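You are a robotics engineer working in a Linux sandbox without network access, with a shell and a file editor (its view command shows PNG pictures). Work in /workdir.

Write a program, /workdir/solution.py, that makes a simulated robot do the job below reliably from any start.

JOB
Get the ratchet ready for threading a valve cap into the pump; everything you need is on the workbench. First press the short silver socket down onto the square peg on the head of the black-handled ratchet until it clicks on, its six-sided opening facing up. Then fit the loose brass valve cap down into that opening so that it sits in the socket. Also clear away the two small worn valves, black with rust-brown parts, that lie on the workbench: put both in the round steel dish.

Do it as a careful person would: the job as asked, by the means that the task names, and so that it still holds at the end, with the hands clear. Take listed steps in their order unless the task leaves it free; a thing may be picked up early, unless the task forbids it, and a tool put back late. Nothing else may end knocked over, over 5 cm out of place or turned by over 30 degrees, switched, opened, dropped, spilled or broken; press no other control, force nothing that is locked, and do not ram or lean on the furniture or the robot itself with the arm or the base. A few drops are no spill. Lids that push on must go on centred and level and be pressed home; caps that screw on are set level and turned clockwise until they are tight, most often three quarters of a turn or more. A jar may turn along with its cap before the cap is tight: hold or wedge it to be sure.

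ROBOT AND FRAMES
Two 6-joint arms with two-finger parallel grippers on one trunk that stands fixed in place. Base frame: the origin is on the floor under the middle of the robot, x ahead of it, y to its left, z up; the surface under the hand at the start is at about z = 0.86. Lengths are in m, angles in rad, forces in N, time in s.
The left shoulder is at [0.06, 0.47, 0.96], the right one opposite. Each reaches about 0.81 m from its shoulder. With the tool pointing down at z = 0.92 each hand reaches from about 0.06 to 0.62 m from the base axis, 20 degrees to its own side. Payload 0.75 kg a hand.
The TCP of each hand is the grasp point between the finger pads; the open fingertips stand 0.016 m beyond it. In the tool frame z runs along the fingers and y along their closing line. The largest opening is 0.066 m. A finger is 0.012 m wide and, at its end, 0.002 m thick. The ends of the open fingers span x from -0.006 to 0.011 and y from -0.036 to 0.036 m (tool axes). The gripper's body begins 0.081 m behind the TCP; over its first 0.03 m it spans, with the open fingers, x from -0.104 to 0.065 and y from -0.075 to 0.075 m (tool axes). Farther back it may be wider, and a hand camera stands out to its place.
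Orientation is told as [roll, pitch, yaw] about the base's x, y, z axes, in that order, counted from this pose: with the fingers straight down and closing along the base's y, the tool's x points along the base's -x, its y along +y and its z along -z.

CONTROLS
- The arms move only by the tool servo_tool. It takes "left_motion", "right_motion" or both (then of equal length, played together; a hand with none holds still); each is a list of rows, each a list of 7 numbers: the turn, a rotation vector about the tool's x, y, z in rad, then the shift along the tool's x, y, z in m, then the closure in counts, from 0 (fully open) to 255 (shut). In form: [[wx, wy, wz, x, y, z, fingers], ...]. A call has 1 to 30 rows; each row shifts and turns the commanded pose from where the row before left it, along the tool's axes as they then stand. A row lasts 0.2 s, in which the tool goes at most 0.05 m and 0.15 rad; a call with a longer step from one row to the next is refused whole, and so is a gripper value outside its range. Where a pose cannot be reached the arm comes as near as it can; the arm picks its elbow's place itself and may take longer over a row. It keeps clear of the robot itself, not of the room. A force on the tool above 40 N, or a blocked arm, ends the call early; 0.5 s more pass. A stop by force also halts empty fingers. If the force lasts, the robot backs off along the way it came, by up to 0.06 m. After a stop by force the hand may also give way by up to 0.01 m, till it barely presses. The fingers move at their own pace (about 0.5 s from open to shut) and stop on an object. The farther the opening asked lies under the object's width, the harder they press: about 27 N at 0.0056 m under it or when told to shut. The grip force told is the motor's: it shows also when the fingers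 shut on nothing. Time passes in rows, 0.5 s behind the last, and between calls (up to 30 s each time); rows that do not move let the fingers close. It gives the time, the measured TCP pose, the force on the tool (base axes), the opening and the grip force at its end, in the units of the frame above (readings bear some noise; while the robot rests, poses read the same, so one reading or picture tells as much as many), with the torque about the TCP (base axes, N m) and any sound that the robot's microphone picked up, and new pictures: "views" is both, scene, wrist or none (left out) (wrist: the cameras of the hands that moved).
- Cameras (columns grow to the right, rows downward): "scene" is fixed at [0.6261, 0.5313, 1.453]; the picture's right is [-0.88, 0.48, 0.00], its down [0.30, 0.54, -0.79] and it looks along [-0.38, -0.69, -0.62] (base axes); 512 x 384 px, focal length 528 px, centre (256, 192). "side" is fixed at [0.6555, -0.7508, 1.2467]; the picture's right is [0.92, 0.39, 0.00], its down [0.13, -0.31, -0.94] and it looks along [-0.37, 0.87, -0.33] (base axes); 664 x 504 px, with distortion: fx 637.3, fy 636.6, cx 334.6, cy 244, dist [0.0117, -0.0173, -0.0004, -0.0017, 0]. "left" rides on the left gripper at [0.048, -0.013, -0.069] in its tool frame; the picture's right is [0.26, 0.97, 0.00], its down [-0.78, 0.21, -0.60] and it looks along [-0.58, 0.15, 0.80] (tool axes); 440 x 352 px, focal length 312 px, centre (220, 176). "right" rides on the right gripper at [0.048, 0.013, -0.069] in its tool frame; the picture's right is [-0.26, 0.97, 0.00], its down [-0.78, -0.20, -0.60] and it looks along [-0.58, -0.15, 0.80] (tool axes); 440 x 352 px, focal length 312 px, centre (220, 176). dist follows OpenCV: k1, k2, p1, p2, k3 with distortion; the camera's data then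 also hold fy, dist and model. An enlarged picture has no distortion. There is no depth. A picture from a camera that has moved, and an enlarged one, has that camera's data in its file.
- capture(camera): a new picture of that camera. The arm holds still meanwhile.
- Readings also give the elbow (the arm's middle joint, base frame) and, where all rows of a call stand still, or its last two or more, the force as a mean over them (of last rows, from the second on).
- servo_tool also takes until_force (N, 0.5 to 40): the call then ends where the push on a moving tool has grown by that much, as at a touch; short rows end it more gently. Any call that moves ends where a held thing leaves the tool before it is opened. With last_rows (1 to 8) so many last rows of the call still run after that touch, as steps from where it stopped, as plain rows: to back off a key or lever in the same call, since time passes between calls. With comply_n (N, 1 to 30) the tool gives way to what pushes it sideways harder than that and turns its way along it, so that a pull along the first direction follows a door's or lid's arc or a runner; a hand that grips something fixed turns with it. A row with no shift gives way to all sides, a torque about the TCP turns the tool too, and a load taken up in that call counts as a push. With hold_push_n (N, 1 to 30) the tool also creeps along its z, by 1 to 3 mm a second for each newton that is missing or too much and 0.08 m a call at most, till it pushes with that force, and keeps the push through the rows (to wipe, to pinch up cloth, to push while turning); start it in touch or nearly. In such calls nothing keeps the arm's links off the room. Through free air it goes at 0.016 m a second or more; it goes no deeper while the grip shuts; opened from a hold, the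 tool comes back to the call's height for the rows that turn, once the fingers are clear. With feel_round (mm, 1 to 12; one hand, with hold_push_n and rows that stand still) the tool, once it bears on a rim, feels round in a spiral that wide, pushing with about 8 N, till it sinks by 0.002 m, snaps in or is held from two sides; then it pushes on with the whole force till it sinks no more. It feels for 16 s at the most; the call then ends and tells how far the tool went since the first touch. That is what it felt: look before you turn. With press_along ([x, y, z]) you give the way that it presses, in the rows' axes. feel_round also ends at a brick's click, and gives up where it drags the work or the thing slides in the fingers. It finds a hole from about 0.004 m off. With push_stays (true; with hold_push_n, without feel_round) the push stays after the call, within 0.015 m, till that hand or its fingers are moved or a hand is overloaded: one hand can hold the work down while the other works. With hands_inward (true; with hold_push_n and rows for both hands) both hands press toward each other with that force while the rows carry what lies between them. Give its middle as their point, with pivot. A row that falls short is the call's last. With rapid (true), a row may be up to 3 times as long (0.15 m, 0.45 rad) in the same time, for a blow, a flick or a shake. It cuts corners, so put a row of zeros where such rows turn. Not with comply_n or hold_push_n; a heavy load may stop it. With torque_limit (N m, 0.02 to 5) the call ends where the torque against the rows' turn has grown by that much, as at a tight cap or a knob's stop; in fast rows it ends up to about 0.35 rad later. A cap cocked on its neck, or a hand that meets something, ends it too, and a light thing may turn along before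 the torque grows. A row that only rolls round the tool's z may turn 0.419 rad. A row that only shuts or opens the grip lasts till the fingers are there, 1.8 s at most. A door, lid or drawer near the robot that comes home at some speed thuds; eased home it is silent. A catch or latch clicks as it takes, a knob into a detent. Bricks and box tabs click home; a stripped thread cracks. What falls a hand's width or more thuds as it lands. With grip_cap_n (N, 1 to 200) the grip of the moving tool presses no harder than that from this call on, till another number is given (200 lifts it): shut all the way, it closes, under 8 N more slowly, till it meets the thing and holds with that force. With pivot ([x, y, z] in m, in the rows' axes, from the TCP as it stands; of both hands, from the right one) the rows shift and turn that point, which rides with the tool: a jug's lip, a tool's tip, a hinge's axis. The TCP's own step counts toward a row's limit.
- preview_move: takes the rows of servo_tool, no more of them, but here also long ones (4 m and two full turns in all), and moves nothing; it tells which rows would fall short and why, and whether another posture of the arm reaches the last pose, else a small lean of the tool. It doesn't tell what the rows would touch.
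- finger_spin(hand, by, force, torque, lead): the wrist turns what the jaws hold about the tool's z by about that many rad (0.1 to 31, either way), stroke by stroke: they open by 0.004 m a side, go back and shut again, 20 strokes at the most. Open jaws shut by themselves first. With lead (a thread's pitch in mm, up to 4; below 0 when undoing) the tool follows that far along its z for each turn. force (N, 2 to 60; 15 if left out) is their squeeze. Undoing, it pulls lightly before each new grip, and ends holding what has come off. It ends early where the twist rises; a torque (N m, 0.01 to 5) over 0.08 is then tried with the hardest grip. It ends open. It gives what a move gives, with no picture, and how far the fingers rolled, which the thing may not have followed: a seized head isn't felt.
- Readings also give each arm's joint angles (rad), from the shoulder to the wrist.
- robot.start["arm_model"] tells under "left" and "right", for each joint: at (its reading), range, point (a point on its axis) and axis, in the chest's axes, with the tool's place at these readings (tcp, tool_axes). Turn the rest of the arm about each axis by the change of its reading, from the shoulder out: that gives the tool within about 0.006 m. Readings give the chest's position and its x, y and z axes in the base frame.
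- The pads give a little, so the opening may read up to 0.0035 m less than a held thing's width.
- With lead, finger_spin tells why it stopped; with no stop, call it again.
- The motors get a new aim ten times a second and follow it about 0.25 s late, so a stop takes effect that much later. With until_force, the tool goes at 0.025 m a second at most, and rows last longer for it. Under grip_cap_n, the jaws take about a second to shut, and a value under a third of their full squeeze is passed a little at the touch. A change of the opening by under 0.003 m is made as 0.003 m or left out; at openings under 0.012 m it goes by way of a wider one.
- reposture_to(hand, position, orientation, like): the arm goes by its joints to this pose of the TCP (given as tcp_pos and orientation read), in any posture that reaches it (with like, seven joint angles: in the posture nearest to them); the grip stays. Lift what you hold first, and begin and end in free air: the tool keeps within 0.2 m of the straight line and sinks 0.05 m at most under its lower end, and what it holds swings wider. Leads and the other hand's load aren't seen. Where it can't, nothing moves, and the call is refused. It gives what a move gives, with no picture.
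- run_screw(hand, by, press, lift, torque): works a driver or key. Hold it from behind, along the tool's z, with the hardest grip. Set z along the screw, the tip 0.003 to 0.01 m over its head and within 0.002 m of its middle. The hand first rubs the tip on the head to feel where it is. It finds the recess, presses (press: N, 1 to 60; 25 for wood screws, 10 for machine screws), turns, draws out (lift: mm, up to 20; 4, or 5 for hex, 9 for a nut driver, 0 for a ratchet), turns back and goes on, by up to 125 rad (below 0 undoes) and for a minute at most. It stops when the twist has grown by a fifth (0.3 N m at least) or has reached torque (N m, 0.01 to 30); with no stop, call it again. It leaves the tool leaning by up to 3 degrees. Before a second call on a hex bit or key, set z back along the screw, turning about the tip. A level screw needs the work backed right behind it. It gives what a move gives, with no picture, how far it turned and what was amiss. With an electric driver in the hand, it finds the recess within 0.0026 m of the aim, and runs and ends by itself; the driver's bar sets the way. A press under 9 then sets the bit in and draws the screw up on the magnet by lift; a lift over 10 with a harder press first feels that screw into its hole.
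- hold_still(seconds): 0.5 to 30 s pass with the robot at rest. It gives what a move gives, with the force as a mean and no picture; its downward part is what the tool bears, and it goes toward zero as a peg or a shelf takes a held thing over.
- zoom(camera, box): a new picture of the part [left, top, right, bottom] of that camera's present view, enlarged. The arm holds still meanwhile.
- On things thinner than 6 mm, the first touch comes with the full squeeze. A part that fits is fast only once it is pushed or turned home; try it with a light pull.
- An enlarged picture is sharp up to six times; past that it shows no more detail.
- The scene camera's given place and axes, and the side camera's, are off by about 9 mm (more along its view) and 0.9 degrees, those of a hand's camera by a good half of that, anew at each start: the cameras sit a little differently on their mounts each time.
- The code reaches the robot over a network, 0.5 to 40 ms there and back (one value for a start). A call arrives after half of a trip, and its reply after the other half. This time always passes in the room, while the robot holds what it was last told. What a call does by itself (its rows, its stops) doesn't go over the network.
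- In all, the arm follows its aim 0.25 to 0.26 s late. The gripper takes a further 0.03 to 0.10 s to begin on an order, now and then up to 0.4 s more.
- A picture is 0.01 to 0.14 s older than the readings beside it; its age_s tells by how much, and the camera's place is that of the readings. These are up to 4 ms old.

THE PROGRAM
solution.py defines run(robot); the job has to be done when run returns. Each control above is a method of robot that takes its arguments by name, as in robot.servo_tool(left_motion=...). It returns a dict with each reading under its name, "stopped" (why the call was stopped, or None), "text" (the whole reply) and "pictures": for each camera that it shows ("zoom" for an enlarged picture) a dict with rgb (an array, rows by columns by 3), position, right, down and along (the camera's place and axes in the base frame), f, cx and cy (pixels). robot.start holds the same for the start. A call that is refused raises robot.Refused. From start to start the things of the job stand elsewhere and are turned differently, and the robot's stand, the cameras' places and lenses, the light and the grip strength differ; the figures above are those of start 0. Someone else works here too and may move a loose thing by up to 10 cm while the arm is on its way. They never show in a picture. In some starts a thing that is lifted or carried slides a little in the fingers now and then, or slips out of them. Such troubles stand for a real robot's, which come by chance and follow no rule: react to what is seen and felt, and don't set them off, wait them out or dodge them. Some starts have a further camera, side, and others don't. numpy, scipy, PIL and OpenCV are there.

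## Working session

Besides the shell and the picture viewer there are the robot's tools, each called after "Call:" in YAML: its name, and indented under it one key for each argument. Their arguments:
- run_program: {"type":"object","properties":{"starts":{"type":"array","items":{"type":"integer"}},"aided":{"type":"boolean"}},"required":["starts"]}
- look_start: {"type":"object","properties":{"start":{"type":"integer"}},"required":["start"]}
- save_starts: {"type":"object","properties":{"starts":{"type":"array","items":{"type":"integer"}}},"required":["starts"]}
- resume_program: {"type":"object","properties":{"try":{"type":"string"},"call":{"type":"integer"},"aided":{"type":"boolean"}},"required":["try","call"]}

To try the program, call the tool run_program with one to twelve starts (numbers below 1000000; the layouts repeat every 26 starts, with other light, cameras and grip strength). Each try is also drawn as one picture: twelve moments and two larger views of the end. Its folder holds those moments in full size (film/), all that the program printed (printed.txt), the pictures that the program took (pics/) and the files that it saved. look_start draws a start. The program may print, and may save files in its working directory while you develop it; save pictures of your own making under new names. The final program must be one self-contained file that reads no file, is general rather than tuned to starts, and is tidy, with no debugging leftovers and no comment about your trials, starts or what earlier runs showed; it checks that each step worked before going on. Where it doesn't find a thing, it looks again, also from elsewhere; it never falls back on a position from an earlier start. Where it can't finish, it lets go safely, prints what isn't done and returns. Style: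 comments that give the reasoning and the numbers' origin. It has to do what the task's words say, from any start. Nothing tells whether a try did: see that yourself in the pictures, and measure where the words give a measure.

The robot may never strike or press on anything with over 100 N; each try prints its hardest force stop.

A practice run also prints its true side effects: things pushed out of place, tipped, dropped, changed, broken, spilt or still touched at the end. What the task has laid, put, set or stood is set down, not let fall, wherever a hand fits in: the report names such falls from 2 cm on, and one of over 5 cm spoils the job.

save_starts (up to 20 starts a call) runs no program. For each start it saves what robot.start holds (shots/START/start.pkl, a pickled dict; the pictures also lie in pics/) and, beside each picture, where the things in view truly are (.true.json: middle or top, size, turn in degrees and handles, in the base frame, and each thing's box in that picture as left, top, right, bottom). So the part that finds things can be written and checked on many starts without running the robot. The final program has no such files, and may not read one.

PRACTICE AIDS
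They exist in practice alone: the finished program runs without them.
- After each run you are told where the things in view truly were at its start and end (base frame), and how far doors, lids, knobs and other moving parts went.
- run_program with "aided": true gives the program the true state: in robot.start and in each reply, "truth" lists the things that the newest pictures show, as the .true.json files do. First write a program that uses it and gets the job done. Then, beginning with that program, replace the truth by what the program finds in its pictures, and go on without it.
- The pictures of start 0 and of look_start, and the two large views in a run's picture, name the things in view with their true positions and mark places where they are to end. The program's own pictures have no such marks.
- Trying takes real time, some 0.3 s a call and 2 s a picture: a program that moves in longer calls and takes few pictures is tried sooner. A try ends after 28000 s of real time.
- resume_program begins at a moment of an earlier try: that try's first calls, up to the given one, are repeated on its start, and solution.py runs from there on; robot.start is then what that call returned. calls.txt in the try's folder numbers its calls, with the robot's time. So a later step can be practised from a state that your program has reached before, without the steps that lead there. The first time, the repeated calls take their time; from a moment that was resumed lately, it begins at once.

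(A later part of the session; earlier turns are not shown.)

```bash
cd /workdir && cat p6_job.py
```

```text
# ---------------------------------------------------------------- handling parts

class Handler(Bench):
    """Takes parts up and sets them down."""

    SPOTS = np.array([[x, y, BENCH] for x in np.arange(0.31, 0.48, 0.02) for y in np.arange(-0.32, 0.33, 0.02)])

    def grasps(self, part):
        """The ways to take a part, the best first: a cap by its flats, and a lying part across or else end to end."""
        if 0.7 < part.tilt < 2.4:
            yaws = bearing(part.axis) + np.arange(4) * np.pi / 2
        else:
            yaws = part.yaw + np.arange(6) * np.pi / 3 if part.kind == "cap" else YAWS
        ways = []
        for hand, yaw, lean in product(self.hands, yaws, LEANS[LEANS > -0.2] if part.tilt < 0.7 else LEANS):
            axes = hand_axes(yaw, lean)
            tcp, breadth = part.hold(axes) - axes @ HOLD, part.breadth(axes)
            way = way_at(hand, tcp, axes, breadth + APPROACH, self.things(part))
            if way and hand.posture(tcp + run_in(axes), axes) is not None:
                blind = 30 * self.hidden(part.foot, tcp + run_in(axes), axes) + 4 * self.hidden(part.foot, tcp, axes)
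                ways.append(replace(way, cost=way.cost + blind + 10 * (breadth != KINDS[part.kind].width)))
        return sorted(ways, key=lambda way: way.cost)

    def fetch(self, find, goals, but=(), leans=(-1, 1)):
        """Take up the part that find gives, in a way that can bring it to one of its goals; return the hand.

        If there is no good way, because the part has fallen over or is too far off, it is first set down anew.
        """
        for detours in range(4):
            part = find()
            ways, direct, tried = self.grasps(part), None, set()
            for way in ways:
                # The goals come in several yaws, so that of the ways with one hand and lean only the best counts.
                lean = round(lean_of(way.axes), 2)
                if leans[0] < lean < leans[1] and (way.hand, lean) not in tried and not (direct and way.cost > direct.cost):
                    tried.add((way.hand, lean))
                    end = delivery(way.hand, part.seen_from(way.tcp, way.axes), goals(part), self.things(part, *but))
                    direct = cheapest([direct, end and replace(way, cost=way.cost + end.cost)])
            best = cheapest([direct, *(self.detour(part, ways, hand, 6 + 10 * detours) for hand in self.hands)])
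            log('fetch', brief(part), 'direct', way_text(direct), 'best', way_text(best))  #D
            if not best:
                raise Setback(f"the {part.kind} is out of reach")
            self.grasp(best, part)
            if best is direct:
                return best.hand
            self.set_aside(best.hand)
        raise Setback("a part cannot be brought into a good place")

    def detour(self, part, ways, hand, surcharge):
        """The best of the ways for this hand to take a part that is then to be set aside, with the cost of both."""
        def cost(way):
            return way.cost + min(unrest(part.turned(hand_axes(0, lean) @ way.axes.T)) for lean in LEANS)

        way = min((way for way in ways if way.hand is hand), key=cost, default=None)
        end = way and self.refuge(hand, part.seen_from(way.tcp, way.axes), part.foot, self.things(part))
        return end and replace(way, cost=way.cost + end.cost + surcharge)

    def grasp(self, way, part):
        """Come down along the fingers, looking and correcting on the way; shut; lift; see how the part is held."""
        hand, tcp, axes, kind = way.hand, way.tcp, way.axes, part.kind
        back, breadth = run_in(axes), part.breadth(axes)

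        def aim(radius):
            nonlocal part, tcp, axes
            seen = confirmed(hand.sight(part, radius))
            if kind == "cap" or part.tilt > 0.7:
                axes = turn(turn_vector(seen.axes @ part.axes.T)[2] * UP) @ axes
            before, part, tcp = tcp, seen, seen.hold(axes) - axes @ HOLD
            return np.linalg.norm(tcp - before)

        self.park(but=hand)
        hand.fingers(breadth + APPROACH)
        self.move(hand, tcp + back, axes)
        if aim(0.025) > 0.01:
            hand.follow([(tcp + back, axes)])
            aim(0.01)
        hand.follow([(tcp + share * back, axes) for share in (1, 0.7, 0.4, 0.1)])
        hand.place(tcp, axes, 0.0015, 2)
        if not self.hidden(part.foot, tcp, axes) and aim(0.006) > 0.0015:
            hand.place(tcp, axes, 0.0015, 2)
        hand.fingers(0)
        log('  opening', hand.opening)  #D
        if not -0.006 < hand.opening - breadth < 0.005:       # ribs and corners make a few millimetres
            hand.fingers(breadth + APPROACH)
            raise Setback(f"the fingers did not close on the {kind}")
        hand.load = part
        if kind == "socket":
            self.socket = None
        if kind == "cap":
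            self.cap = None
        hand.shift(0.012 * UP, 0.004)
        hand.measure_load()

    def set_down(self, way):
        """From above the goal, lower what the hand holds until it rests, and let go."""
        way.hand.shift(way.tcp + HEIGHT_DOUBT * UP - way.hand.tcp, 0.012)
        way.hand.lower(way.tcp, way.axes, HEIGHT_DOUBT)
        way.hand.release()

    def refuge(self, hand, held, start, others):
        """The best way to put a held part on a free spot: upright if the wrist allows, and in reach of the next step."""
        gaps = np.min([thing.extent(self.SPOTS)[0] for thing in others], axis=0)
        free = [not self.in_dish(Thing("spot", spot)) for spot in self.SPOTS] & (gaps > 0.03)
        costs = ((0.06 - gaps).clip(0) / 0.015) ** 2 + (np.hypot(*(self.SPOTS - start)[:, :2].T) / 0.3) ** 2
        target = (self.dish if held.kind == "valve" else self.ratchet).foot
        finishers = [other for other in self.hands if span(other.shoulder, target) < 0.6] or self.hands
        goals = []
        for lean in LEANS:
            part = held.turned(hand_axes(0, lean))
            # Standing a part up takes a steep lean, for which it has to be well within the arm's reach.
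            takers, reach = (finishers, 0.54) if part.tilt < 0.7 else ([hand], 0.42)
            excess = np.min([np.hypot(*(self.SPOTS - taker.shoulder)[:, :2].T) for taker in takers], axis=0) - reach
            total = unrest(part) + costs + (excess.clip(0) / 0.03) ** 2
            goals += [(total[spot], part.turned(turn(yaw * UP)).resting(self.SPOTS[spot]))
                      for spot in np.flatnonzero(free)[np.argsort(total[free])[:40:2]] for yaw in YAWS[::2]]
        return delivery(hand, held, goals, others)

    def set_aside(self, hand):
        way = self.refuge(hand, hand.held, hand.tcp, self.things())
        if not way:
            raise Setback("there is no room to set a part down")
        log('aside', way_text(way), brief(way.goal))  #D
        self.move(hand, way.tcp + 0.02 * UP, way.axes)
        hand.measure_load()
        goal = hand.load.resting(np.r_[way.goal.middle[:2], BENCH])
        self.set_down(Way(hand, *carrying(hand.held, goal), 0.0))
        self.leads.append(Thing(goal.kind, np.r_[goal.middle[:2], BENCH], score=1.1))

    def let_go(self):
        """After a setback, set down whatever a hand still holds."""
        for hand in self.hands:
            for tries_left in (2, 1, 0):
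                try:
                    if hand.held:
                        hand.fingers(0)
                    if not hand.held or hand.opening < 0.004:
                        hand.held = None
                    elif hand.held.kind == "socket" and hand.clicked:       # it is fast on the ratchet
                        hand.release()
                    elif tries_left:
                        self.set_aside(hand)
                    else:
                        hand.lower(hand.tcp - (hand.load.hull()[:, 2].min() - BENCH) * UP, hand.axes, HEIGHT_DOUBT)
                        hand.release()
                except Setback as setback:
                    print(f"While letting go: {setback}.")

    def line_up(self, hand, target, pose):
        """Bring what the hand holds to a few millimetres over the peg or the socket; return that as it is seen there.

        pose gives the TCP and axes for a height over the target. The load hides much of what is straight under it,
        so the target is measured from aside: first from afar, then from close by on either side. The error in the
        camera's turn misplaces it opposite ways in those two, so their mean is taken, and trimmed from above.
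        """
        shape = HALF_HIDDEN[target.kind]
        top = KINDS["socket"].height if target.kind == "socket" else PEG_TOP - PEG_LENGTH / 2

        def vantage(offsets, radius):
            """The first of these offsets (aside, back, up) from which the most of the target shows, and its pose."""
            outlook, choices = hand.outlook(), []
            for aside, back, height in offsets:
                tcp, axes = pose(target, height)
                across = heading(bearing(axes[:, 1]))
                tcp = tcp + aside * across + back * np.cross(UP, across)
                ring = target.at(top) + (0.013 + radius / 2) * heading(YAWS)
                shown = outlook.shows(outlook.pixels((ring - tcp) @ axes)).mean()
                if hand.posture(tcp, axes) is not None:
                    choices.append((shown - 6 * np.linalg.norm([aside, back, height]), aside, tcp, axes))
            return max(choices, key=lambda choice: choice[0], default=None)

        def sight(offsets, radius, travel):
            choice = vantage(offsets, radius)
            if not choice:
                return None
            _, aside, tcp, axes = choice
            log('    vantage', mm(tcp - pose(target, 0)[0]), round(choice[0], 2))  #D
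            self.move(hand, tcp, axes) if travel else hand.shift(tcp - hand.tcp, 0.015)
            hand.measure_load()
            seen = hand.sight(target, radius, radius > 0.02, shape)
            NOW['sightings'].append(seen)  #D
            return seen if seen.score > SURE[seen.kind] else None

        NOW['sightings'] = []  #D
        backs = np.arange(-0.04, 0.031, 0.005)
        seen = (sight(product([0.045, 0.06, 0.075], backs, [0.025]), 0.03, True)
                or sight(product([-0.045, -0.06, -0.075], backs, [0.025]), 0.03, True))
        if not seen:
            raise Setback(f"the {target.kind} is not where it was")
        target = seen
        left, right = (sight(product(side * np.arange(0.02, 0.046, 0.005), backs, [0.012]), 0.01, False) or seen for side in (1, -1))
        target = replace(left, foot=(left.foot + right.foot) / 2).turned(turn(turn_vector(right.axes @ left.axes.T) / 2))
        NOW['sightings'].append(target)  #D
        hand.follow([pose(target, 0.012)])
        hand.measure_load()
        if not hand.held.score:
            raise Setback(f"the {hand.held.kind} cannot be made out between the fingers")
        view = hand.close_up(target, 0.003)
        seen = search(view, shape, [target], 0.006, TRIM, view.axes[2])
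        show('trim', view, seen, target, shape)  #D
        target = seen if seen.score > SURE[seen.kind] else target
        hand.place(*pose(target, 0.005))
        return target


# ---------------------------------------------------------------- the job

class Job(Handler):
    ATTEMPTS = 7

    def __init__(self, robot):
        super().__init__(robot)
        self.keys = []          # the flats to try as lying over a side of the socket's square hole, as angles from its x

    def persist(self, task):
        """Work at a task, with a fresh look round after each setback; tell whether it is done."""
        for attempt in range(self.ATTEMPTS):
            try:
                if attempt or not self.surveys:
                    self.survey()
                task()
                return True
            except Setback as setback:
                print(f"Looking again: {setback}.")
                log('SETBACK', setback)  #D
                self.let_go()
        return False

    def prepare_ratchet(self):
        for _ in range(6):
            stage = self.examine_ratchet()
            if stage == "bare" or not any(hand.clicked for hand in self.hands):
                self.mount_socket()
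            elif stage != "cap in":
                self.seat_cap()
            else:
                return
        raise Setback("the ratchet is still not ready")

    def clear_valves(self):
        for _ in range(4):
            self.examine_dish()
            if len(self.stored) >= 2:
                return
            self.store_valve()
        raise Setback("the valves are still not both in the dish")

    def find_socket(self):
        """The socket, with its key read if it stands: only two of its six flats line up with its square hole."""
        socket, view = (self.socket, None) if self.socket else self.find("socket")
        eyes, votes = ([view.eye], engraving_votes(view, socket)) if view else ([], np.zeros(6))
        while socket.tilt < 0.7 and votes.max() < 8 and len(eyes) < 3:
            hand = self.inspect(socket.foot, eyes)
            socket = confirmed(hand.sight(socket, 0.03))
            eyes.append(hand.view.eye)
            votes += engraving_votes(hand.view, socket)
        log('  votes', votes.round(1))  #D
        ranking = (np.argsort(-np.maximum(votes[:3], votes[3:])) + 0.5) * np.pi / 3
        self.keys = ranking[[0, 0, 0] if votes.max() > 3 else [0, 1, 2, 0]]
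        self.socket = self.socket and socket
        return socket

    def mount_socket(self):
        """Take the socket, from the bench or from where it sits loose on the peg, and press it on until it clicks."""
        self.peg = self.peg or Thing("peg", self.ratchet.foot)

        def goals(socket, rank=0):
            yaws = np.arange(4) * np.pi / 2 - self.keys[rank] if socket.tilt < 0.7 else []
            return [(0, Thing("socket", self.peg.at(PEG_TOP), self.peg.axes @ turn(yaw * UP))) for yaw in yaws]

        # The hand leans a further 20 degrees for the fitting, which the wrist allows only from a modest lean.
        hand = self.fetch(self.find_socket, goals, [self.ratchet], leans=(0.14, 0.42))
        for rank in range(len(self.keys)):
            way = delivery(hand, hand.held, goals(hand.load, rank), self.things(self.ratchet))
            if not way or not -0.05 < lean_of(way.axes) < 0.55:
                raise Setback("the socket has turned too far in the fingers")
            log('thread', rank, way_text(way))  #D
            hand.clicked = False
            if self.thread_socket(hand, self.keys[rank], way.goal.yaw):
                self.press_socket(hand)
                return
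            hand.ease()
            hand.shift((self.peg.at(PEG_TOP + 0.01)[2] - hand.load.foot[2]) * UP, 0.003)
            hand.measure_load()
        raise Setback("the socket does not go onto the peg")

    def thread_socket(self, hand, key, yaw):
        """Work the socket's hole onto the peg; tell whether it has gone in.

        The fit is too close to be aimed at. So the socket is tilted toward the robot and slid outward along the
        peg's diagonal, until the peg's near corner catches in the hole's, which centres it; then it is righted.
        """
        tilt, stroke = 0.35, 0.0055
        outward = nearest(self.peg.yaw + np.pi / 4, bearing(self.peg.foot - hand.shoulder), np.pi / 2)

        def pose(peg, height, along=-stroke, share=1.0):
            diagonal = nearest(np.pi / 4, outward - peg.yaw, np.pi / 2)
            axes = turn(-share * tilt * heading(diagonal + np.pi / 2)) @ turn(nearest(-key, yaw - peg.yaw, np.pi / 2) * UP)
            foot = peg.at(PEG_TOP) + height * UP + along * heading(peg.yaw + diagonal)
            return carrying(hand.held, Thing("socket", foot, peg.axes @ axes))

        self.peg = peg = self.line_up(hand, self.peg, pose)
        self.ratchet = replace(self.ratchet, foot=np.r_[peg.foot[:2], BENCH])
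        trace('hover', hand, peg, PEG_TOP, outward)  #D
        # The socket touches 1 mm down. It should slide with hardly any push, or it would drag the ratchet along.
        if hand.lower(*pose(peg, -0.002), step=0.0018):
            peg = replace(peg, foot=peg.foot + (hand.load.foot[2] + 0.001 - peg.at(PEG_TOP)[2]) * UP)
            log('     early touch')  #D
        trace('touch', hand, peg, PEG_TOP, outward)  #D
        for part in np.arange(-3, 5).reshape(2, 4) / 4:
            hand.follow([pose(peg, -0.002, along) for along in stroke * part])
        trace('slid', hand, peg, PEG_TOP, outward)  #D
        for part in np.arange(11, -1, -1).reshape(4, 3) / 12:
            hand.follow([pose(peg, -0.008 + 0.004 * share, stroke, share) for share in part])
        hand.measure_load()
        trace('righted', hand, peg, PEG_TOP, outward)  #D
        # The righting aims 8 mm down, at the catch. On top of the peg, the socket may seem up to 4 mm down.
        return hand.load.foot[2] < peg.at(PEG_TOP - 0.0045)[2]

    def press_socket(self, hand):
        """Press the threaded socket until it clicks. The catch takes about 15 N.

        A sideways push makes the socket bind on the peg, and the fingers may then slide down it. Letting go frees
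        it, so each further try begins with a new hold.
        """
        self.socket = replace(hand.load, foot=np.r_[hand.load.foot[:2], self.peg.at(SEAT)[2]])
        for again, most in enumerate((22, 28, 28)):
            if again:
                hand.shift(self.socket.hold(hand.axes) + 0.002 * UP - hand.axes @ HOLD - hand.tcp, 0.005)
                hand.fingers(0)
                hand.load = self.socket
            hand.press(most)
            hand.release()
            if hand.clicked:
                return

    def seat_cap(self):
        """Take the cap, from the bench or from where it has caught on the socket, and lower it into the socket."""
        rim = KINDS["socket"].height

        def goals(cap):
            yaws = np.arange(6) * np.pi / 3 if cap.tilt < 0.7 else []
            return [(0, Thing("cap", self.socket.at(rim), self.socket.axes @ turn(yaw * UP))) for yaw in yaws]

        def pose(socket, height):
            axes = socket.axes @ turn(nearest(0, way.goal.yaw - socket.yaw, np.pi / 3) * UP)
            return carrying(hand.held, Thing("cap", socket.at(rim) + height * UP, axes))

        hand = self.fetch(lambda: self.cap or self.find("cap")[0], goals, [self.ratchet, self.socket])
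        for _ in range(3):
            way = delivery(hand, hand.held, goals(hand.load), self.things(self.ratchet, self.socket))
            if not way or not -0.2 < lean_of(way.axes) < 0.85:
                raise Setback("the cap has turned too far in the fingers")
            log('seat', way_text(way))  #D
            self.socket = self.line_up(hand, self.socket, pose)
            trace('hover', hand, self.socket, rim, 0)  #D
            hand.lower(*pose(self.socket, -SOCKET_DEPTH), 0.002)
            trace('down', hand, self.socket, rim, 0)  #D
            # The cap's shoulder would catch on the rim at 7 mm; past 10 mm it is in.
            if hand.load.foot[2] < self.socket.at(rim - 0.01)[2]:
                self.cap = hand.load
                hand.release()
                return
            hand.ease()
            hand.shift(0.018 * UP, 0.004)
            hand.measure_load()
        raise Setback("the cap does not go into the socket")

    def store_valve(self):
        # Spots 25 mm from the middle leave room for the fingers, both toward the wall and toward the other valve.
        spots = np.r_[self.dish.foot[:2], BENCH + DISH_FLOOR] + 0.025 * heading(np.arange(6) * np.pi / 3)
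        spots = [spot for spot in spots if all(span(spot, valve.foot) > 0.02 for valve in self.stored)]

        def goals(valve):
            return [(sum((0.02 / span(spot, other.foot)) ** 2 * 10 for other in self.stored),
                     valve.turned(turn(yaw * UP)).resting(spot)) for spot in spots for yaw in YAWS[::2]]

        hand = self.fetch(lambda: self.find("valve")[0], goals)
        way = delivery(hand, hand.held, goals(hand.load), self.things())
        if not way:
            raise Setback("the dish is out of reach")
        log('store', way_text(way), brief(way.goal))  #D
        self.move(hand, way.tcp + 0.04 * UP, way.axes)
        moved = (confirmed(locate(hand.look(), self.dish, 0.025, shape=DISH_CLOSE)).foot - self.dish.foot) * [1, 1, 0]
        hand.follow([(way.tcp + moved + 0.04 * UP, way.axes)])
        self.set_down(replace(way, tcp=way.tcp + moved))


def run(robot):
    job = Job(robot)
    ready = job.persist(job.prepare_ratchet)
    cleared = job.persist(job.clear_valves)
    ready = ready and job.persist(job.prepare_ratchet)      # the valves were taken from close by: see that all still holds
    job.persist(job.park)
    if not ready:
        print("Not done: " + ("the cap is not in the socket." if any(hand.clicked for hand in job.hands)
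                              else "the socket is not on the ratchet, and so the cap is not in it."))
    if not cleared:
        print(f"Not done: only {len(job.stored)} of the two valves seen in the dish.")
    if ready and cleared:
        print("Done: the socket has clicked on, the cap sits in it, and both valves are in the dish.")
```

```bash
cd /workdir && cat p5_bench.py x_twist.py d2_dev.py
```

```text
# ---------------------------------------------------------------- looking round the bench

class Bench:
    """What is known of the things on the bench, and the moves and looks that keep it up to date."""

    # Posts (x, y to the hand's own side, inward yaw) from which the two hands together see the whole bench.
    # A hand waits at the last one, out of the other's way.
    POSTS = [(0.32, 0.20, 1.4), (0.27, 0.12, 0.0), (0.27, 0.29, 0.0)]
    EYE = np.array([0.048, 0.0, -0.069])    # the camera's place in the tool frame
    GAZE = np.array([-0.05, 0.0, 0.095])    # a spot in the tool frame that shows between the open fingers, 0.19 m away

    def __init__(self, robot):
        self.hands = [Hand(robot, "left"), Hand(robot, "right")]
        self.ratchet = self.dish = self.washer = None
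        self.peg = self.socket = self.cap = None    # the bare peg, the socket on it and the cap on that, if seen so
        self.stored = []                            # the valves in the dish
        self.leads = []                             # what may be loose parts
        self.looks = []                             # where leads have been looked at, and from where
        self.surveys = 0

    def things(self, *but):
        known = [self.ratchet, self.dish, self.washer, self.socket, self.cap, *self.stored,
                 *(lead for lead in self.leads if lead.score > 0.3)]
        return [thing for thing in known if thing and thing not in but]

    def move(self, hand, tcp, axes):
        """Go to a pose. A load is carried low, and round what is tall: if it slips out, it does not fall far."""
        outline = np.vstack([hand_points(hand.opening), *([hand.held.hull()] if hand.held else [])])
        margin, step = (0.01, 0.025) if hand.held else (0.025, 0.04)
        edge = min(0.28, hand.tcp[0], tcp[0]) - 0.001       # nothing is carried out over the bench's edge
        choices = []
        for bow in (0, 0.06, -0.06):
            route = hand.route(tcp, axes, step, bow * heading(bearing(tcp - hand.tcp) + np.pi / 2))
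            points = np.vstack([outline @ turned.T + at * [1, 1, 0] for at, turned in route])
            tops = np.full(len(points), BENCH + PEG_TOP)        # clears any loose part, seen or not
            for thing in self.things(self.washer):
                aside, top = thing.extent(points)
                tops[aside < margin + 0.01] = tops[aside < margin + 0.01].clip(top + 0.01)
            height = (tops - points[:, 2]).max() + margin
            scrape = max(0.0, 0.015 - self.washer.extent(points)[0].min()) if self.washer else 0.0
            if not bow or all(at[0] > edge and hand.stretch(np.r_[at[:2], height], turned) < 0.572 for at, turned in route):
                cost = bool(hand.held) * max(height, hand.tcp[2], tcp[2]) + 0.1 * abs(bow) + 3 * scrape
                choices.append((cost, route, height))
        log('   move', [mm(c[0] - BENCH) for c in choices]) if hand.held else None  #D
        hand.travel(*min(choices, key=lambda choice: choice[0])[1:])

    def post(self, hand, x, y, yaw):
        tcp = np.array([x, -hand.mirror * y, BENCH + 0.27])
        if np.linalg.norm(hand.tcp - tcp) > 0.015:
            self.move(hand, tcp, hand_axes(hand.mirror * yaw, -0.1))
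        if hand.closure:
            hand.fingers(FULL_OPENING)

    def park(self, but=None):
        for hand in self.hands:
            if hand is not but:
                self.post(hand, *self.POSTS[-1])

    def survey(self):
        """Look over the whole bench, each time from somewhat different places."""
        nudge = 0.035 * min(self.surveys, 1) * heading(2.4 * self.surveys)
        self.surveys += 1
        charts = []
        for hand in self.hands:
            self.park(but=hand)
            shots = []
            for post in self.POSTS:
                self.post(hand, *(post + nudge))
                shots.append((hand.picture(), hand.tcp, hand.axes))
            hand.calibrate([picture for picture, _, _ in shots])
            charts += [Chart(hand.view_of(*shot)) for shot in shots]
        fixtures, self.leads = [], []
        for chart in charts:
            found = [t for t in chart.ratchets() if t.score > 0.15] + [t for t in chart.dishes() if t.score > SURE["dish"]]
            fixtures += found + [t for t in [locate_washer(chart.view)] if t.score > SURE["washer"]]
            self.leads += chart.parts(found)
        self.ratchet = likeliest(t for t in fixtures if t.kind == "ratchet") or self.ratchet
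        self.dish = likeliest(t for t in fixtures if t.kind == "dish") or self.dish
        self.washer = likeliest(t for t in fixtures if t.kind == "washer") or self.washer
        log('survey', *[brief(t) for t in [self.ratchet, self.dish, self.washer] + sorted(self.leads, key=lambda t: -t.score)[:8] if t])  #D

    def hidden(self, place, tcp, axes):
        """Whether a known thing stands between a place and the camera of a hand at this pose."""
        sight = np.linspace(place + 0.005 * UP, tcp + axes @ self.EYE, 24)
        screens = (thing.extent(sight) for thing in self.things() if span(thing.foot, place) > 0.03)
        return any(np.any((aside < 0.01) & (sight[:, 2] < top + 0.01)) for aside, top in screens)

    def inspect(self, place, earlier=(), distance=1.0, leans=(-0.1, 0.1, 0.3)):
        """Bring a hand's camera close to a place, with nothing in the way and on another side than the earlier eyes."""
        def cost(way):
            side = bearing(way.tcp + way.axes @ self.EYE - place)
            turns = [nearest(side - bearing(eye - place), 0, 2 * np.pi) for eye in earlier[-2:]]
            sameness = sum((max(0.0, 2.1 - abs(angle)) / 0.35) ** 2 for angle in turns)
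            return way.cost + sameness + 30 * self.hidden(place, way.tcp, way.axes)

        def look_with(leans):
            poses = [hand_axes(yaw, lean) for yaw in YAWS for lean in leans]
            return list(filter(None, (way_at(hand, place + 0.02 * UP - distance * axes @ self.GAZE, axes, FULL_OPENING, self.things())
                                      for hand in self.hands for axes in poses)))

        ways = look_with(leans) or look_with((0.5, 0.7))        # leaning more, a hand sees farther
        if not ways:
            raise Setback("a place cannot be looked at from close by")
        way = min(ways, key=cost)
        log('inspect', mm(place), way_text(way))  #D
        self.park(but=way.hand)
        self.move(way.hand, way.tcp, way.axes)
        if way.hand.closure:
            way.hand.fingers(FULL_OPENING)
        return way.hand

    def notice(self, view, place):
        """Put what a close look shows at the place instead of the older leads there; farther out it counts for less."""
        seen = Chart(view).parts([thing for thing in (self.ratchet, self.dish) if thing])
        fresh = [lead if span(lead.foot, place) < 0.06 else replace(lead, score=lead.score / 2) for lead in seen]
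        self.leads = [lead for lead in self.leads if span(lead.foot, place) > 0.03] + fresh
        log('  notice', *[brief(t) for t in fresh])  #D
        return fresh

    def in_dish(self, thing):
        return self.dish is not None and span(thing.foot, self.dish.foot) < DISH_RADIUS - 0.005

    def is_loose(self, thing):
        on_ratchet = self.ratchet and thing.kind != "valve" and self.ratchet.extent(thing.middle[None])[0][0] < 0.004
        return not on_ratchet and not self.in_dish(thing)

    def find(self, kind):
        """Look closely at the leads, the likeliest first and twice at the most, until one proves to be a loose part."""
        first = len(self.looks)

        def eyes_on(lead, since=0):
            return [eye for place, eye in self.looks[since:] if span(place, lead.foot) < 0.04]

        def promise(lead):      # from afar, a cap on its side and a valve can be taken for each other
            alike = {lead.kind, kind} == {"cap", "valve"}
            return lead.score * (1.0 if lead.kind == kind else 0.1 * alike)

        for _ in range(6):
            leads = [lead for lead in self.leads if promise(lead) and self.is_loose(lead) and len(eyes_on(lead, first)) < 2]
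            if not leads:
                break
            place = (lead := max(leads, key=promise)).foot
            hand = self.inspect(place, eyes_on(lead))
            view = hand.look()
            self.looks.append((place, view.eye))
            near = likeliest(t for t in self.notice(view, place) if t.kind == kind and self.is_loose(t) and span(t.foot, place) < 0.06)
            if not near:
                continue
            part = identify(hand.close_up(near, 0.015), kind, near.foot)
            show('identify', view, part, near)  #D
            part = hand.sight(part, 0.003, any_yaw=True)
            if part.score > SURE[kind] and self.is_loose(part):
                self.leads = [lead for lead in self.leads if span(lead.foot, part.middle) > (0.035 if lead.kind == kind else 0.02)]
                return part, hand.view
        raise Setback(f"no loose {kind} is to be seen")

    def examine_ratchet(self):
        """See what is on the ratchet's head. Anything but what was left there has to be seen from two sides."""
        if not self.ratchet:
            raise Setback("the ratchet is not to be seen")
        eyes, stages = [], [stage_of(self.socket, self.cap)]
        while len(eyes) < 4:
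            hand = self.inspect(self.ratchet.foot + 0.015 * UP, eyes)
            peg, socket, cap = read_head(hand, self.ratchet.foot)
            eyes.append(hand.view.eye)
            if peg or socket:
                self.ratchet = replace(self.ratchet, foot=np.r_[(peg or socket).foot[:2], BENCH])
                stages.append(stage_of(socket, cap))
                if stages[-1] in stages[:-1]:
                    self.peg, self.socket, self.cap = peg, socket, cap
                    return stages[-1]
        raise Setback("the head of the ratchet cannot be made out")

    def examine_dish(self):
        """Measure the dish and count the valves in it."""
        if not self.dish:
            raise Setback("the dish is not to be seen")
        view = self.inspect(self.dish.foot, distance=1.8, leans=(-0.1, 0.05)).look()      # steeply, to see past its wall
        self.dish = confirmed(locate(view, Thing("dish", np.r_[self.dish.foot[:2], BENCH]), 0.06))
        self.stored = valves_in(view, self.dish)
        log('  stored', *[brief(t) for t in self.stored])  #D


def log(*a): pass
def mm(v): return (np.array(v)*1e3).round(1)
np.set_printoptions(legacy='1.25',suppress=True)
_read=Arm.read
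def read(self,reply): self.reply=reply;_read(self,reply)
Arm.read=read
def run(robot):
    a=Arm(robot,'left');a.closure=255.0;z0=a.tcp.copy()
    def say(tag):
        T={t['name']:t for t in a.reply.get('truth') or []};s,p,w=T.get('wrench socket'),T.get('ratchet wrench drive'),T.get('ratchet wrench')
        x=(mm(np.array(s['centre'])-p['centre']-[0,0,0.011]),'tilt',s.get('tilt'),'twist',round(nearest(s['yaw']-w['yaw']-5.5-p['now'],0,90),1),'drive',p['now']) if s and p and w else ''
        print(tag,mm(a.tcp-z0),a.force.round(),*x,a.clicked)
    def truth(): a.read(robot.hold_still(seconds=0.5));a.reply=robot.capture(camera='left')
    if a.opening>0.04: a.fingers(0)
    truth();say('start')
    def twist(t):
        J=a.forward(a.q)[2];q=a.commanded_joints();dq=np.linalg.solve(J,np.r_[np.cross(UP,-a.axes@HOLD),UP])
        a.play([q+dq*t*k/3 for k in (1,2,3)]);truth();say('twist')
    for t in (0.06,0.06,0.06,-0.09,-0.09):
        twist(t)
        if a.clicked: break

import builtins, pickle, time, traceback
_LOG=open('log.txt','w')
NOW={'clock':0,'truth':None}
def log(*a): builtins.print('%5.0f'%NOW['clock'],*a,file=_LOG,flush=True)
np.set_printoptions(legacy='1.25',suppress=True,linewidth=200)
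def mm(v): return (np.array(v)*1e3).round(1)
NM={'socket':'wrench socket','cap':'brass valve cap','valve':'worn valve','dish':'steel parts dish','peg':'ratchet wrench drive','ratchet':'ratchet wrench drive'}
DATA=[]
def brief(t): return '%s(%.0f,%.0f,%.0f t%.0f y%.0f s%.2f)'%(t.kind,*t.foot[:2]*1e3,(t.foot[2]-BENCH)*1e3,np.degrees(t.tilt),np.degrees(t.yaw),t.score)
def way_text(w): return w and '[%s yaw %.0f lean %.0f cost %.1f]'%(w.hand.name,np.degrees(bearing(w.axes[:,1])-np.pi/2),np.degrees(lean_of(w.axes)),w.cost)
def keep(hand,reply):
    NOW['truth']=reply.get('truth');p=dict(reply['pictures'].get('zoom') or reply['pictures'][hand.name])
    DATA.append(dict(tag='',arm=hand.name,pic=p,tcp=hand.tcp,axes=hand.axes,opening=hand.opening,truth=reply.get('truth'),clock=NOW['clock'],fits=[],hand=hand,held=hand.held and (hand.held.kind,hand.held.foot,hand.held.axes)))
    DATA[-1]['seen']=hand.fingers_seen and (hand.fingers_seen.foot,hand.fingers_seen.axes)
def true(kind,near):
    l=[t for t in NOW['truth'] or [] if t['name']==NM[kind]]
    return min(l,key=lambda t:span(t['centre'],near),default=None)
def show(tag,view,fit,prior,shape=None):
    if fit.kind=='dish' and shape is None and fit.score<0.3: return
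    t=true(fit.kind,fit.foot);x=''
    if t:
        c=np.array(t['centre']);m=fit.middle if fit.kind in KINDS else fit.at(0.027 if fit.kind=='peg' else 0.021)
        x='| off true %s tilt %s'%(mm(m-c).round(),t.get('tilt'))
    log('   #%d'%(len(DATA)-1),tag,brief(fit),'d',mm(fit.foot-prior.foot),x)
    DATA[-1]['fits'].append((tag,fit.kind,fit.foot,fit.axes,fit.score,prior.foot,prior.axes,'head' if shape is CAP_HEAD else 'on' if shape is HALF_HIDDEN['socket'] else 'out' if shape is MOUNTED_OUTSIDE else 'on' if shape is MOUNTED else 'close' if shape is DISH_CLOSE else None))
def trace(tag,hand,target,top,outward):
    U=heading(bearing(hand.axes[:,1])-np.pi/2 if target.kind!='peg' else outward);M=np.array([U,np.cross(UP,U),UP]).T;R=turn(np.cross(target.axis,UP));x=''
    e=1e3*(R@(hand.load.foot-target.at(top)))@M
    NOW['truth']=NOW.get('last');a,b=true(hand.held.kind,hand.tcp),true(target.kind,hand.tcp)
    if a and b:
        d=1e3*(np.array(a['centre'])-KINDS[hand.held.kind].height/2*(R@hand.load.axis)-np.array(b['centre'])-(0.0055 if target.kind=='peg' else 0.016)*UP)@M
        x='| true %.0f %.0f %.0f tilt %s yaw %.0f'%(*d,a.get('tilt'),nearest(a['yaw']-(5.5+b['now']+(true('wrench',hand.tcp) or {'yaw':-90})['yaw']+90 if target.kind=='peg' else b['yaw']),0,90 if target.kind=='peg' else 60))
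        if tag=='hover':
            f=lambda t:'(%.1f %.1f %.1f)'%tuple(1e3*(R@(hand.load.foot-t.at(top)))@M-d)
            x+=' ERR '+target.kind+' '+' '.join(f(t) for t in NOW['sightings'])+' final '+f(target)
    log('    ',tag,'%.1f %.1f %.1f'%tuple(e),x)
NM['wrench']='ratchet wrench'
_read=Arm.read
def read(self,reply):
    NOW['clock']=reply['clock'];NOW['last']=reply.get('truth')
    if 'heard' in reply['text']: log('     HEARD',reply['text'][reply['text'].index('heard'):][:60].split('\n')[0])
    _read(self,reply)
Arm.read=read
_run=run
def run(robot):
    try: _run(robot)
    except Exception:
        log(traceback.format_exc()[-900:]);print('CRASH')
    log('END cpu %.0f'%time.process_time())
    for d in DATA:
        h=d.pop('hand');d['pic']['png']=cv2.imencode('.png',d['pic'].pop('rgb'))[1]
        if not d['seen']: d['seen']=(h.fingers_seen.foot,h.fingers_seen.axes)
    pickle.dump(DATA,open('data.pkl','wb'))
```

```bash
cd /workdir && cat p2_plan.py
```

```text
# ---------------------------------------------------------------- things and room for the hand

@dataclass
class Kind:
    profile: list       # radius and height of the corners of its outline from the side, from the foot up
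    width: float        # between the fingers
    grip: float         # how far from its foot the middle of the fingers' hold belongs
    period: float       # the turn about its axis after which it looks the same
    lying: tuple        # the tilts from the vertical at which it can rest on its side
    glint: float        # how high over the bench its brightest part is

    @property
    def height(self):
        return self.profile[-1][1]


# Sizes as measured in the hand cameras' pictures. The cap is held by its hexagon alone, which stays above the socket.
KINDS = {
    "socket": Kind([(0.012, 0), (0.015, 0.012), (0.015, 0.032)], 0.030, 0.022, np.pi / 3, (1.13, 1.57), 0.027),
    "cap": Kind([(0.0063, 0), (0.0099, 0.007), (0.012, 0.016), (0.012, 0.025)], 0.022, 0.0235, np.pi / 3, (1.36,), 0.015),
    "valve": Kind([(0.0077, 0), (0.0077, 0.0145), (0.0048, 0.018)], 0.014, 0.012, np.pi / 2, (1.65,), 0.008),
}
DISH_RADIUS, DISH_HEIGHT, DISH_FLOOR = 0.075, 0.042, 0.014
WHEEL_RADIUS, HUB_RADIUS = 0.102, 0.069
PEG_TOP, PEG_LENGTH = 0.0325, 0.0105    # the peg's top is measured from the bench
RATCHET_LENGTH = 0.225                  # from the peg to the end of the handle
SOCKET_DEPTH = 0.0175                   # of its six-sided opening
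SEAT = PEG_TOP - PEG_LENGTH             # the height of the socket's foot when it is on
APPROACH, RELEASE = 0.024, 0.016        # how much wider than a part the fingers open to come round it and to leave it
HEIGHT_DOUBT = 0.012                    # how far the bench may seem to lie off its true height
HOLD = np.array([0.0, 0.0, 0.010])      # the middle of the fingers' hold, in the tool frame


@dataclass(eq=False)
class Thing:
    """A thing's pose. Its z runs from its foot to its top; its x points to a corner, or along the ratchet's handle."""
    kind: str
    foot: np.ndarray        # the middle of its lower end; of ratchet and peg, the bench under the peg; of the washer, its hub
    axes: np.ndarray = field(default_factory=lambda: np.eye(3))
    score: float = 0.0      # how well the picture agrees with it, from 0 to 1

    @property
    def axis(self):
        return self.axes[:, 2]

    @property
    def yaw(self):
        return bearing(self.axes[:, 0])

    @property
    def tilt(self):
        return angle_between(self.axis, UP)

    @property
    def middle(self):
        return self.at(KINDS[self.kind].height / 2) if self.kind in KINDS else self.at(SEAT)

    def at(self, height):
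        return self.foot + height * self.axis

    def moved(self, rotation, shift):
        return replace(self, foot=rotation @ self.foot + shift, axes=rotation @ self.axes)

    def seen_from(self, tcp, axes):
        """The thing in the frame of a tool at this pose."""
        return self.moved(axes.T, -axes.T @ tcp)

    def turned(self, rotation):
        return replace(self, axes=rotation @ self.axes)

    def hull(self):
        ring = heading(np.arange(12) * np.pi / 6)
        return np.vstack([radius * ring + z * UP for radius, z in KINDS[self.kind].profile]) @ self.axes.T + self.foot

    def resting(self, place):
        """The thing as it is turned, with its middle over the place and its lowest point at that height."""
        return self.moved(np.eye(3), place - np.r_[self.middle[:2], self.hull()[:, 2].min()])

    def breadth(self, axes=np.eye(3)):
        """Its size between fingers with these axes, which take it across or from end to end."""
        return KINDS[self.kind].height if abs(self.axis @ axes[:, 1]) > 0.7 else KINDS[self.kind].width

    def hold(self, axes):
        """Where such fingers take it. Upside down it is taken by the end that is up; the fingertips stay off the bench."""
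        kind = KINDS[self.kind]
        point = self.middle if self.breadth(axes) == kind.height else self.at(kind.grip if self.tilt < 2.3 else kind.height / 3)
        return np.r_[point[:2], max(point[2], self.hull()[:, 2].min() + 0.011)]

    def extent(self, points):
        """How far each point is from the thing as seen from above, and the height of the thing's top."""
        if self.kind == "washer":
            # Its tyre begins 10 mm before the hub and its frame 35 mm behind. The hub's y is known only to 15 mm.
            before, beside = self.foot[0] - points[:, 0], np.abs(points[:, 1] - self.foot[1]) - WHEEL_RADIUS - 0.015
            return np.minimum(np.maximum(before - 0.01, beside), before + 0.035), np.inf
        if self.kind == "dish":
            rim = np.hypot(*(points - self.foot)[:, :2].T) - DISH_RADIUS
            return np.maximum(rim, -rim - 0.012), BENCH + DISH_HEIGHT
        if self.kind == "ratchet":
            spine, radius, top = RATCHET_LENGTH * heading(self.yaw), 0.016, BENCH + PEG_TOP
        else:
            kind = KINDS[self.kind]
            spine, radius, top = kind.height * self.axis, max(kind.profile)[0], self.hull()[:, 2].max()
        flat, spine = (points - self.foot)[:, :2], spine[:2]
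        along = np.clip(flat @ spine / (spine @ spine + 1e-12), 0, 1)
        return np.hypot(*(flat - along[:, None] * spine).T) - radius, top


def likeliest(things):
    return max(things, key=lambda thing: thing.score, default=None)


def lattice(xs, ys, zs):
    """Points about a centimetre apart through a box."""
    ticks = [np.linspace(low, high, 2 + int((high - low) / 0.014)) for low, high in (xs, ys, zs)]
    return np.stack(np.meshgrid(*ticks), -1).reshape(-1, 3)


# The job sheet gives the body's outline; the pictures show it to be a cross of the fingers' rail and two mounts.
HAND_BODY = np.vstack([lattice((-0.03, 0.03), (-0.075, 0.075), (-0.115, -0.081)),
                       lattice((-0.104, -0.03), (-0.037, 0.037), (-0.125, -0.081)),
                       lattice((0.03, 0.065), (-0.035, 0.035), (-0.115, -0.065)),
                       list(product((-0.035, 0.035), (-0.035, 0.035), (-0.16, -0.23)))])      # the wrist


def finger_point(opening, side, back, edge, outer=False):
    """A point in the tool frame, so far back from a fingertip, on the finger's edge toward (1) or off (-1) the camera.

    A finger is a wedge; its slopes were measured in the pictures.
    """
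    thickness = 0.0017 + 0.34 * back if outer else 0.0
    return np.array([edge * (0.005 + back * (0.2 if edge > 0 else 0.35)),
                     side * (opening / 2 + 0.0967 * back + thickness), FINGERTIP - back])


@lru_cache
def finger_points(opening, side, length):
    return np.array([finger_point(opening, side, back, edge, outer)
                     for back in np.linspace(0, length, 8) for edge in (-1, 1) for outer in (False, True)])


def hand_points(opening):
    """Points that outline the hand, in the tool frame."""
    return np.vstack([HAND_BODY, finger_points(opening, -1, 0.07), finger_points(opening, 1, 0.07)])


def crowding(tcp, axes, opening, others):
    """The cost of the hand's coming close to other things or the bench at this pose."""
    points = hand_points(opening) @ axes.T + tcp
    gaps = [points[:len(HAND_BODY), 2].min() - BENCH]
    for thing in others:
        aside, top = thing.extent(points)
        gaps.append(np.maximum(aside, points[:, 2] - top).min())
    # A gap of 15 mm covers the errors of the looks and of the arm; a narrower one costs ever more.
    return sum((max(0.0, 0.015 - gap) / 0.006) ** 2 for gap in gaps)


@dataclass
class Way:
    """A pose for a hand, and how awkward it is."""
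    hand: "Hand"
    tcp: np.ndarray
    axes: np.ndarray
    cost: float
    goal: Thing = None      # where that brings what the hand holds


def way_at(hand, tcp, axes, opening, others):
    """The pose with its cost, or None if it or the approach from above is out of reach."""
    twist = nearest(bearing(axes[:, 1]) - np.pi / 2 - bearing(tcp - hand.shoulder), 0, 2 * np.pi)
    stretch = hand.stretch(np.r_[tcp[:2], max(tcp[2], BENCH + 0.08)], axes)
    q = hand.posture(tcp, axes) if abs(twist) < 2.6 and stretch < 0.585 else None
    if q is None:
        return None
    # Best are a slight lean, a hand in line with its arm, and an elbow and a wrist that are not nearly straight.
    # Near full stretch the joints' friction reads as a force on the tool, enough to stop a move.
    strains = [(lean_of(axes) - 0.26) / 0.5, twist, max(0.0, stretch - 0.55) / 0.017, max(0.0, 0.45 - q[4]) / 0.15]
    bumps = sum(span(tcp, at) < 0.08 and np.linalg.norm(turn_vector(axes @ turned.T)) < 0.5 for at, turned in hand.bumps)
    return Way(hand, tcp, axes, np.square(strains).sum() + crowding(tcp, axes, opening, others) + 40 * bumps)


def cheapest(ways):
    return min(filter(None, ways), key=lambda way: way.cost, default=None)


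def lean_of(axes):
    """The lean of hand_axes that these tool axes have."""
    return np.arctan2(-axes[2, 0], -axes[2, 2])


YAWS = np.radians(np.arange(-180, 180, 15))
LEANS = np.radians([-39, -34, -28, -20, -10, 5, 15, 22, 30, 38, 43, 48])    # beyond these the gripper's body meets the bench


def run_in(axes):
    """From a grasp to where its approach begins: back along the fingers, and above any loose part."""
    return 0.04 * axes[:, 2] / axes[2, 2]


def carrying(held, goal):
    """The TCP and axes at which a thing, given in the tool frame, has the pose of the goal."""
    axes = goal.axes @ held.axes.T
    return goal.foot - axes @ held.foot, axes


def delivery(hand, held, goals, others):
    """The best way to bring a held thing to one of the goals, each given with its own cost, or None."""
    best = None
    for cost, goal in sorted(goals, key=lambda entry: entry[0]):
        if best and cost >= best.cost:
            break
        way = way_at(hand, *carrying(held, goal), held.breadth() + RELEASE, others)
        best = cheapest([best, way and replace(way, cost=way.cost + cost, goal=goal)])
    return best


def unrest(part):
    """The cost of letting go of a part turned like this: it should come to rest upright, and without much of a fall."""
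    rests = [(0.0, 0), *((tilt, 10) for tilt in KINDS[part.kind].lying), (np.pi, 25)]
    return min(cost + ((part.tilt - tilt) / 0.1) ** 2 for tilt, cost in rests)
```

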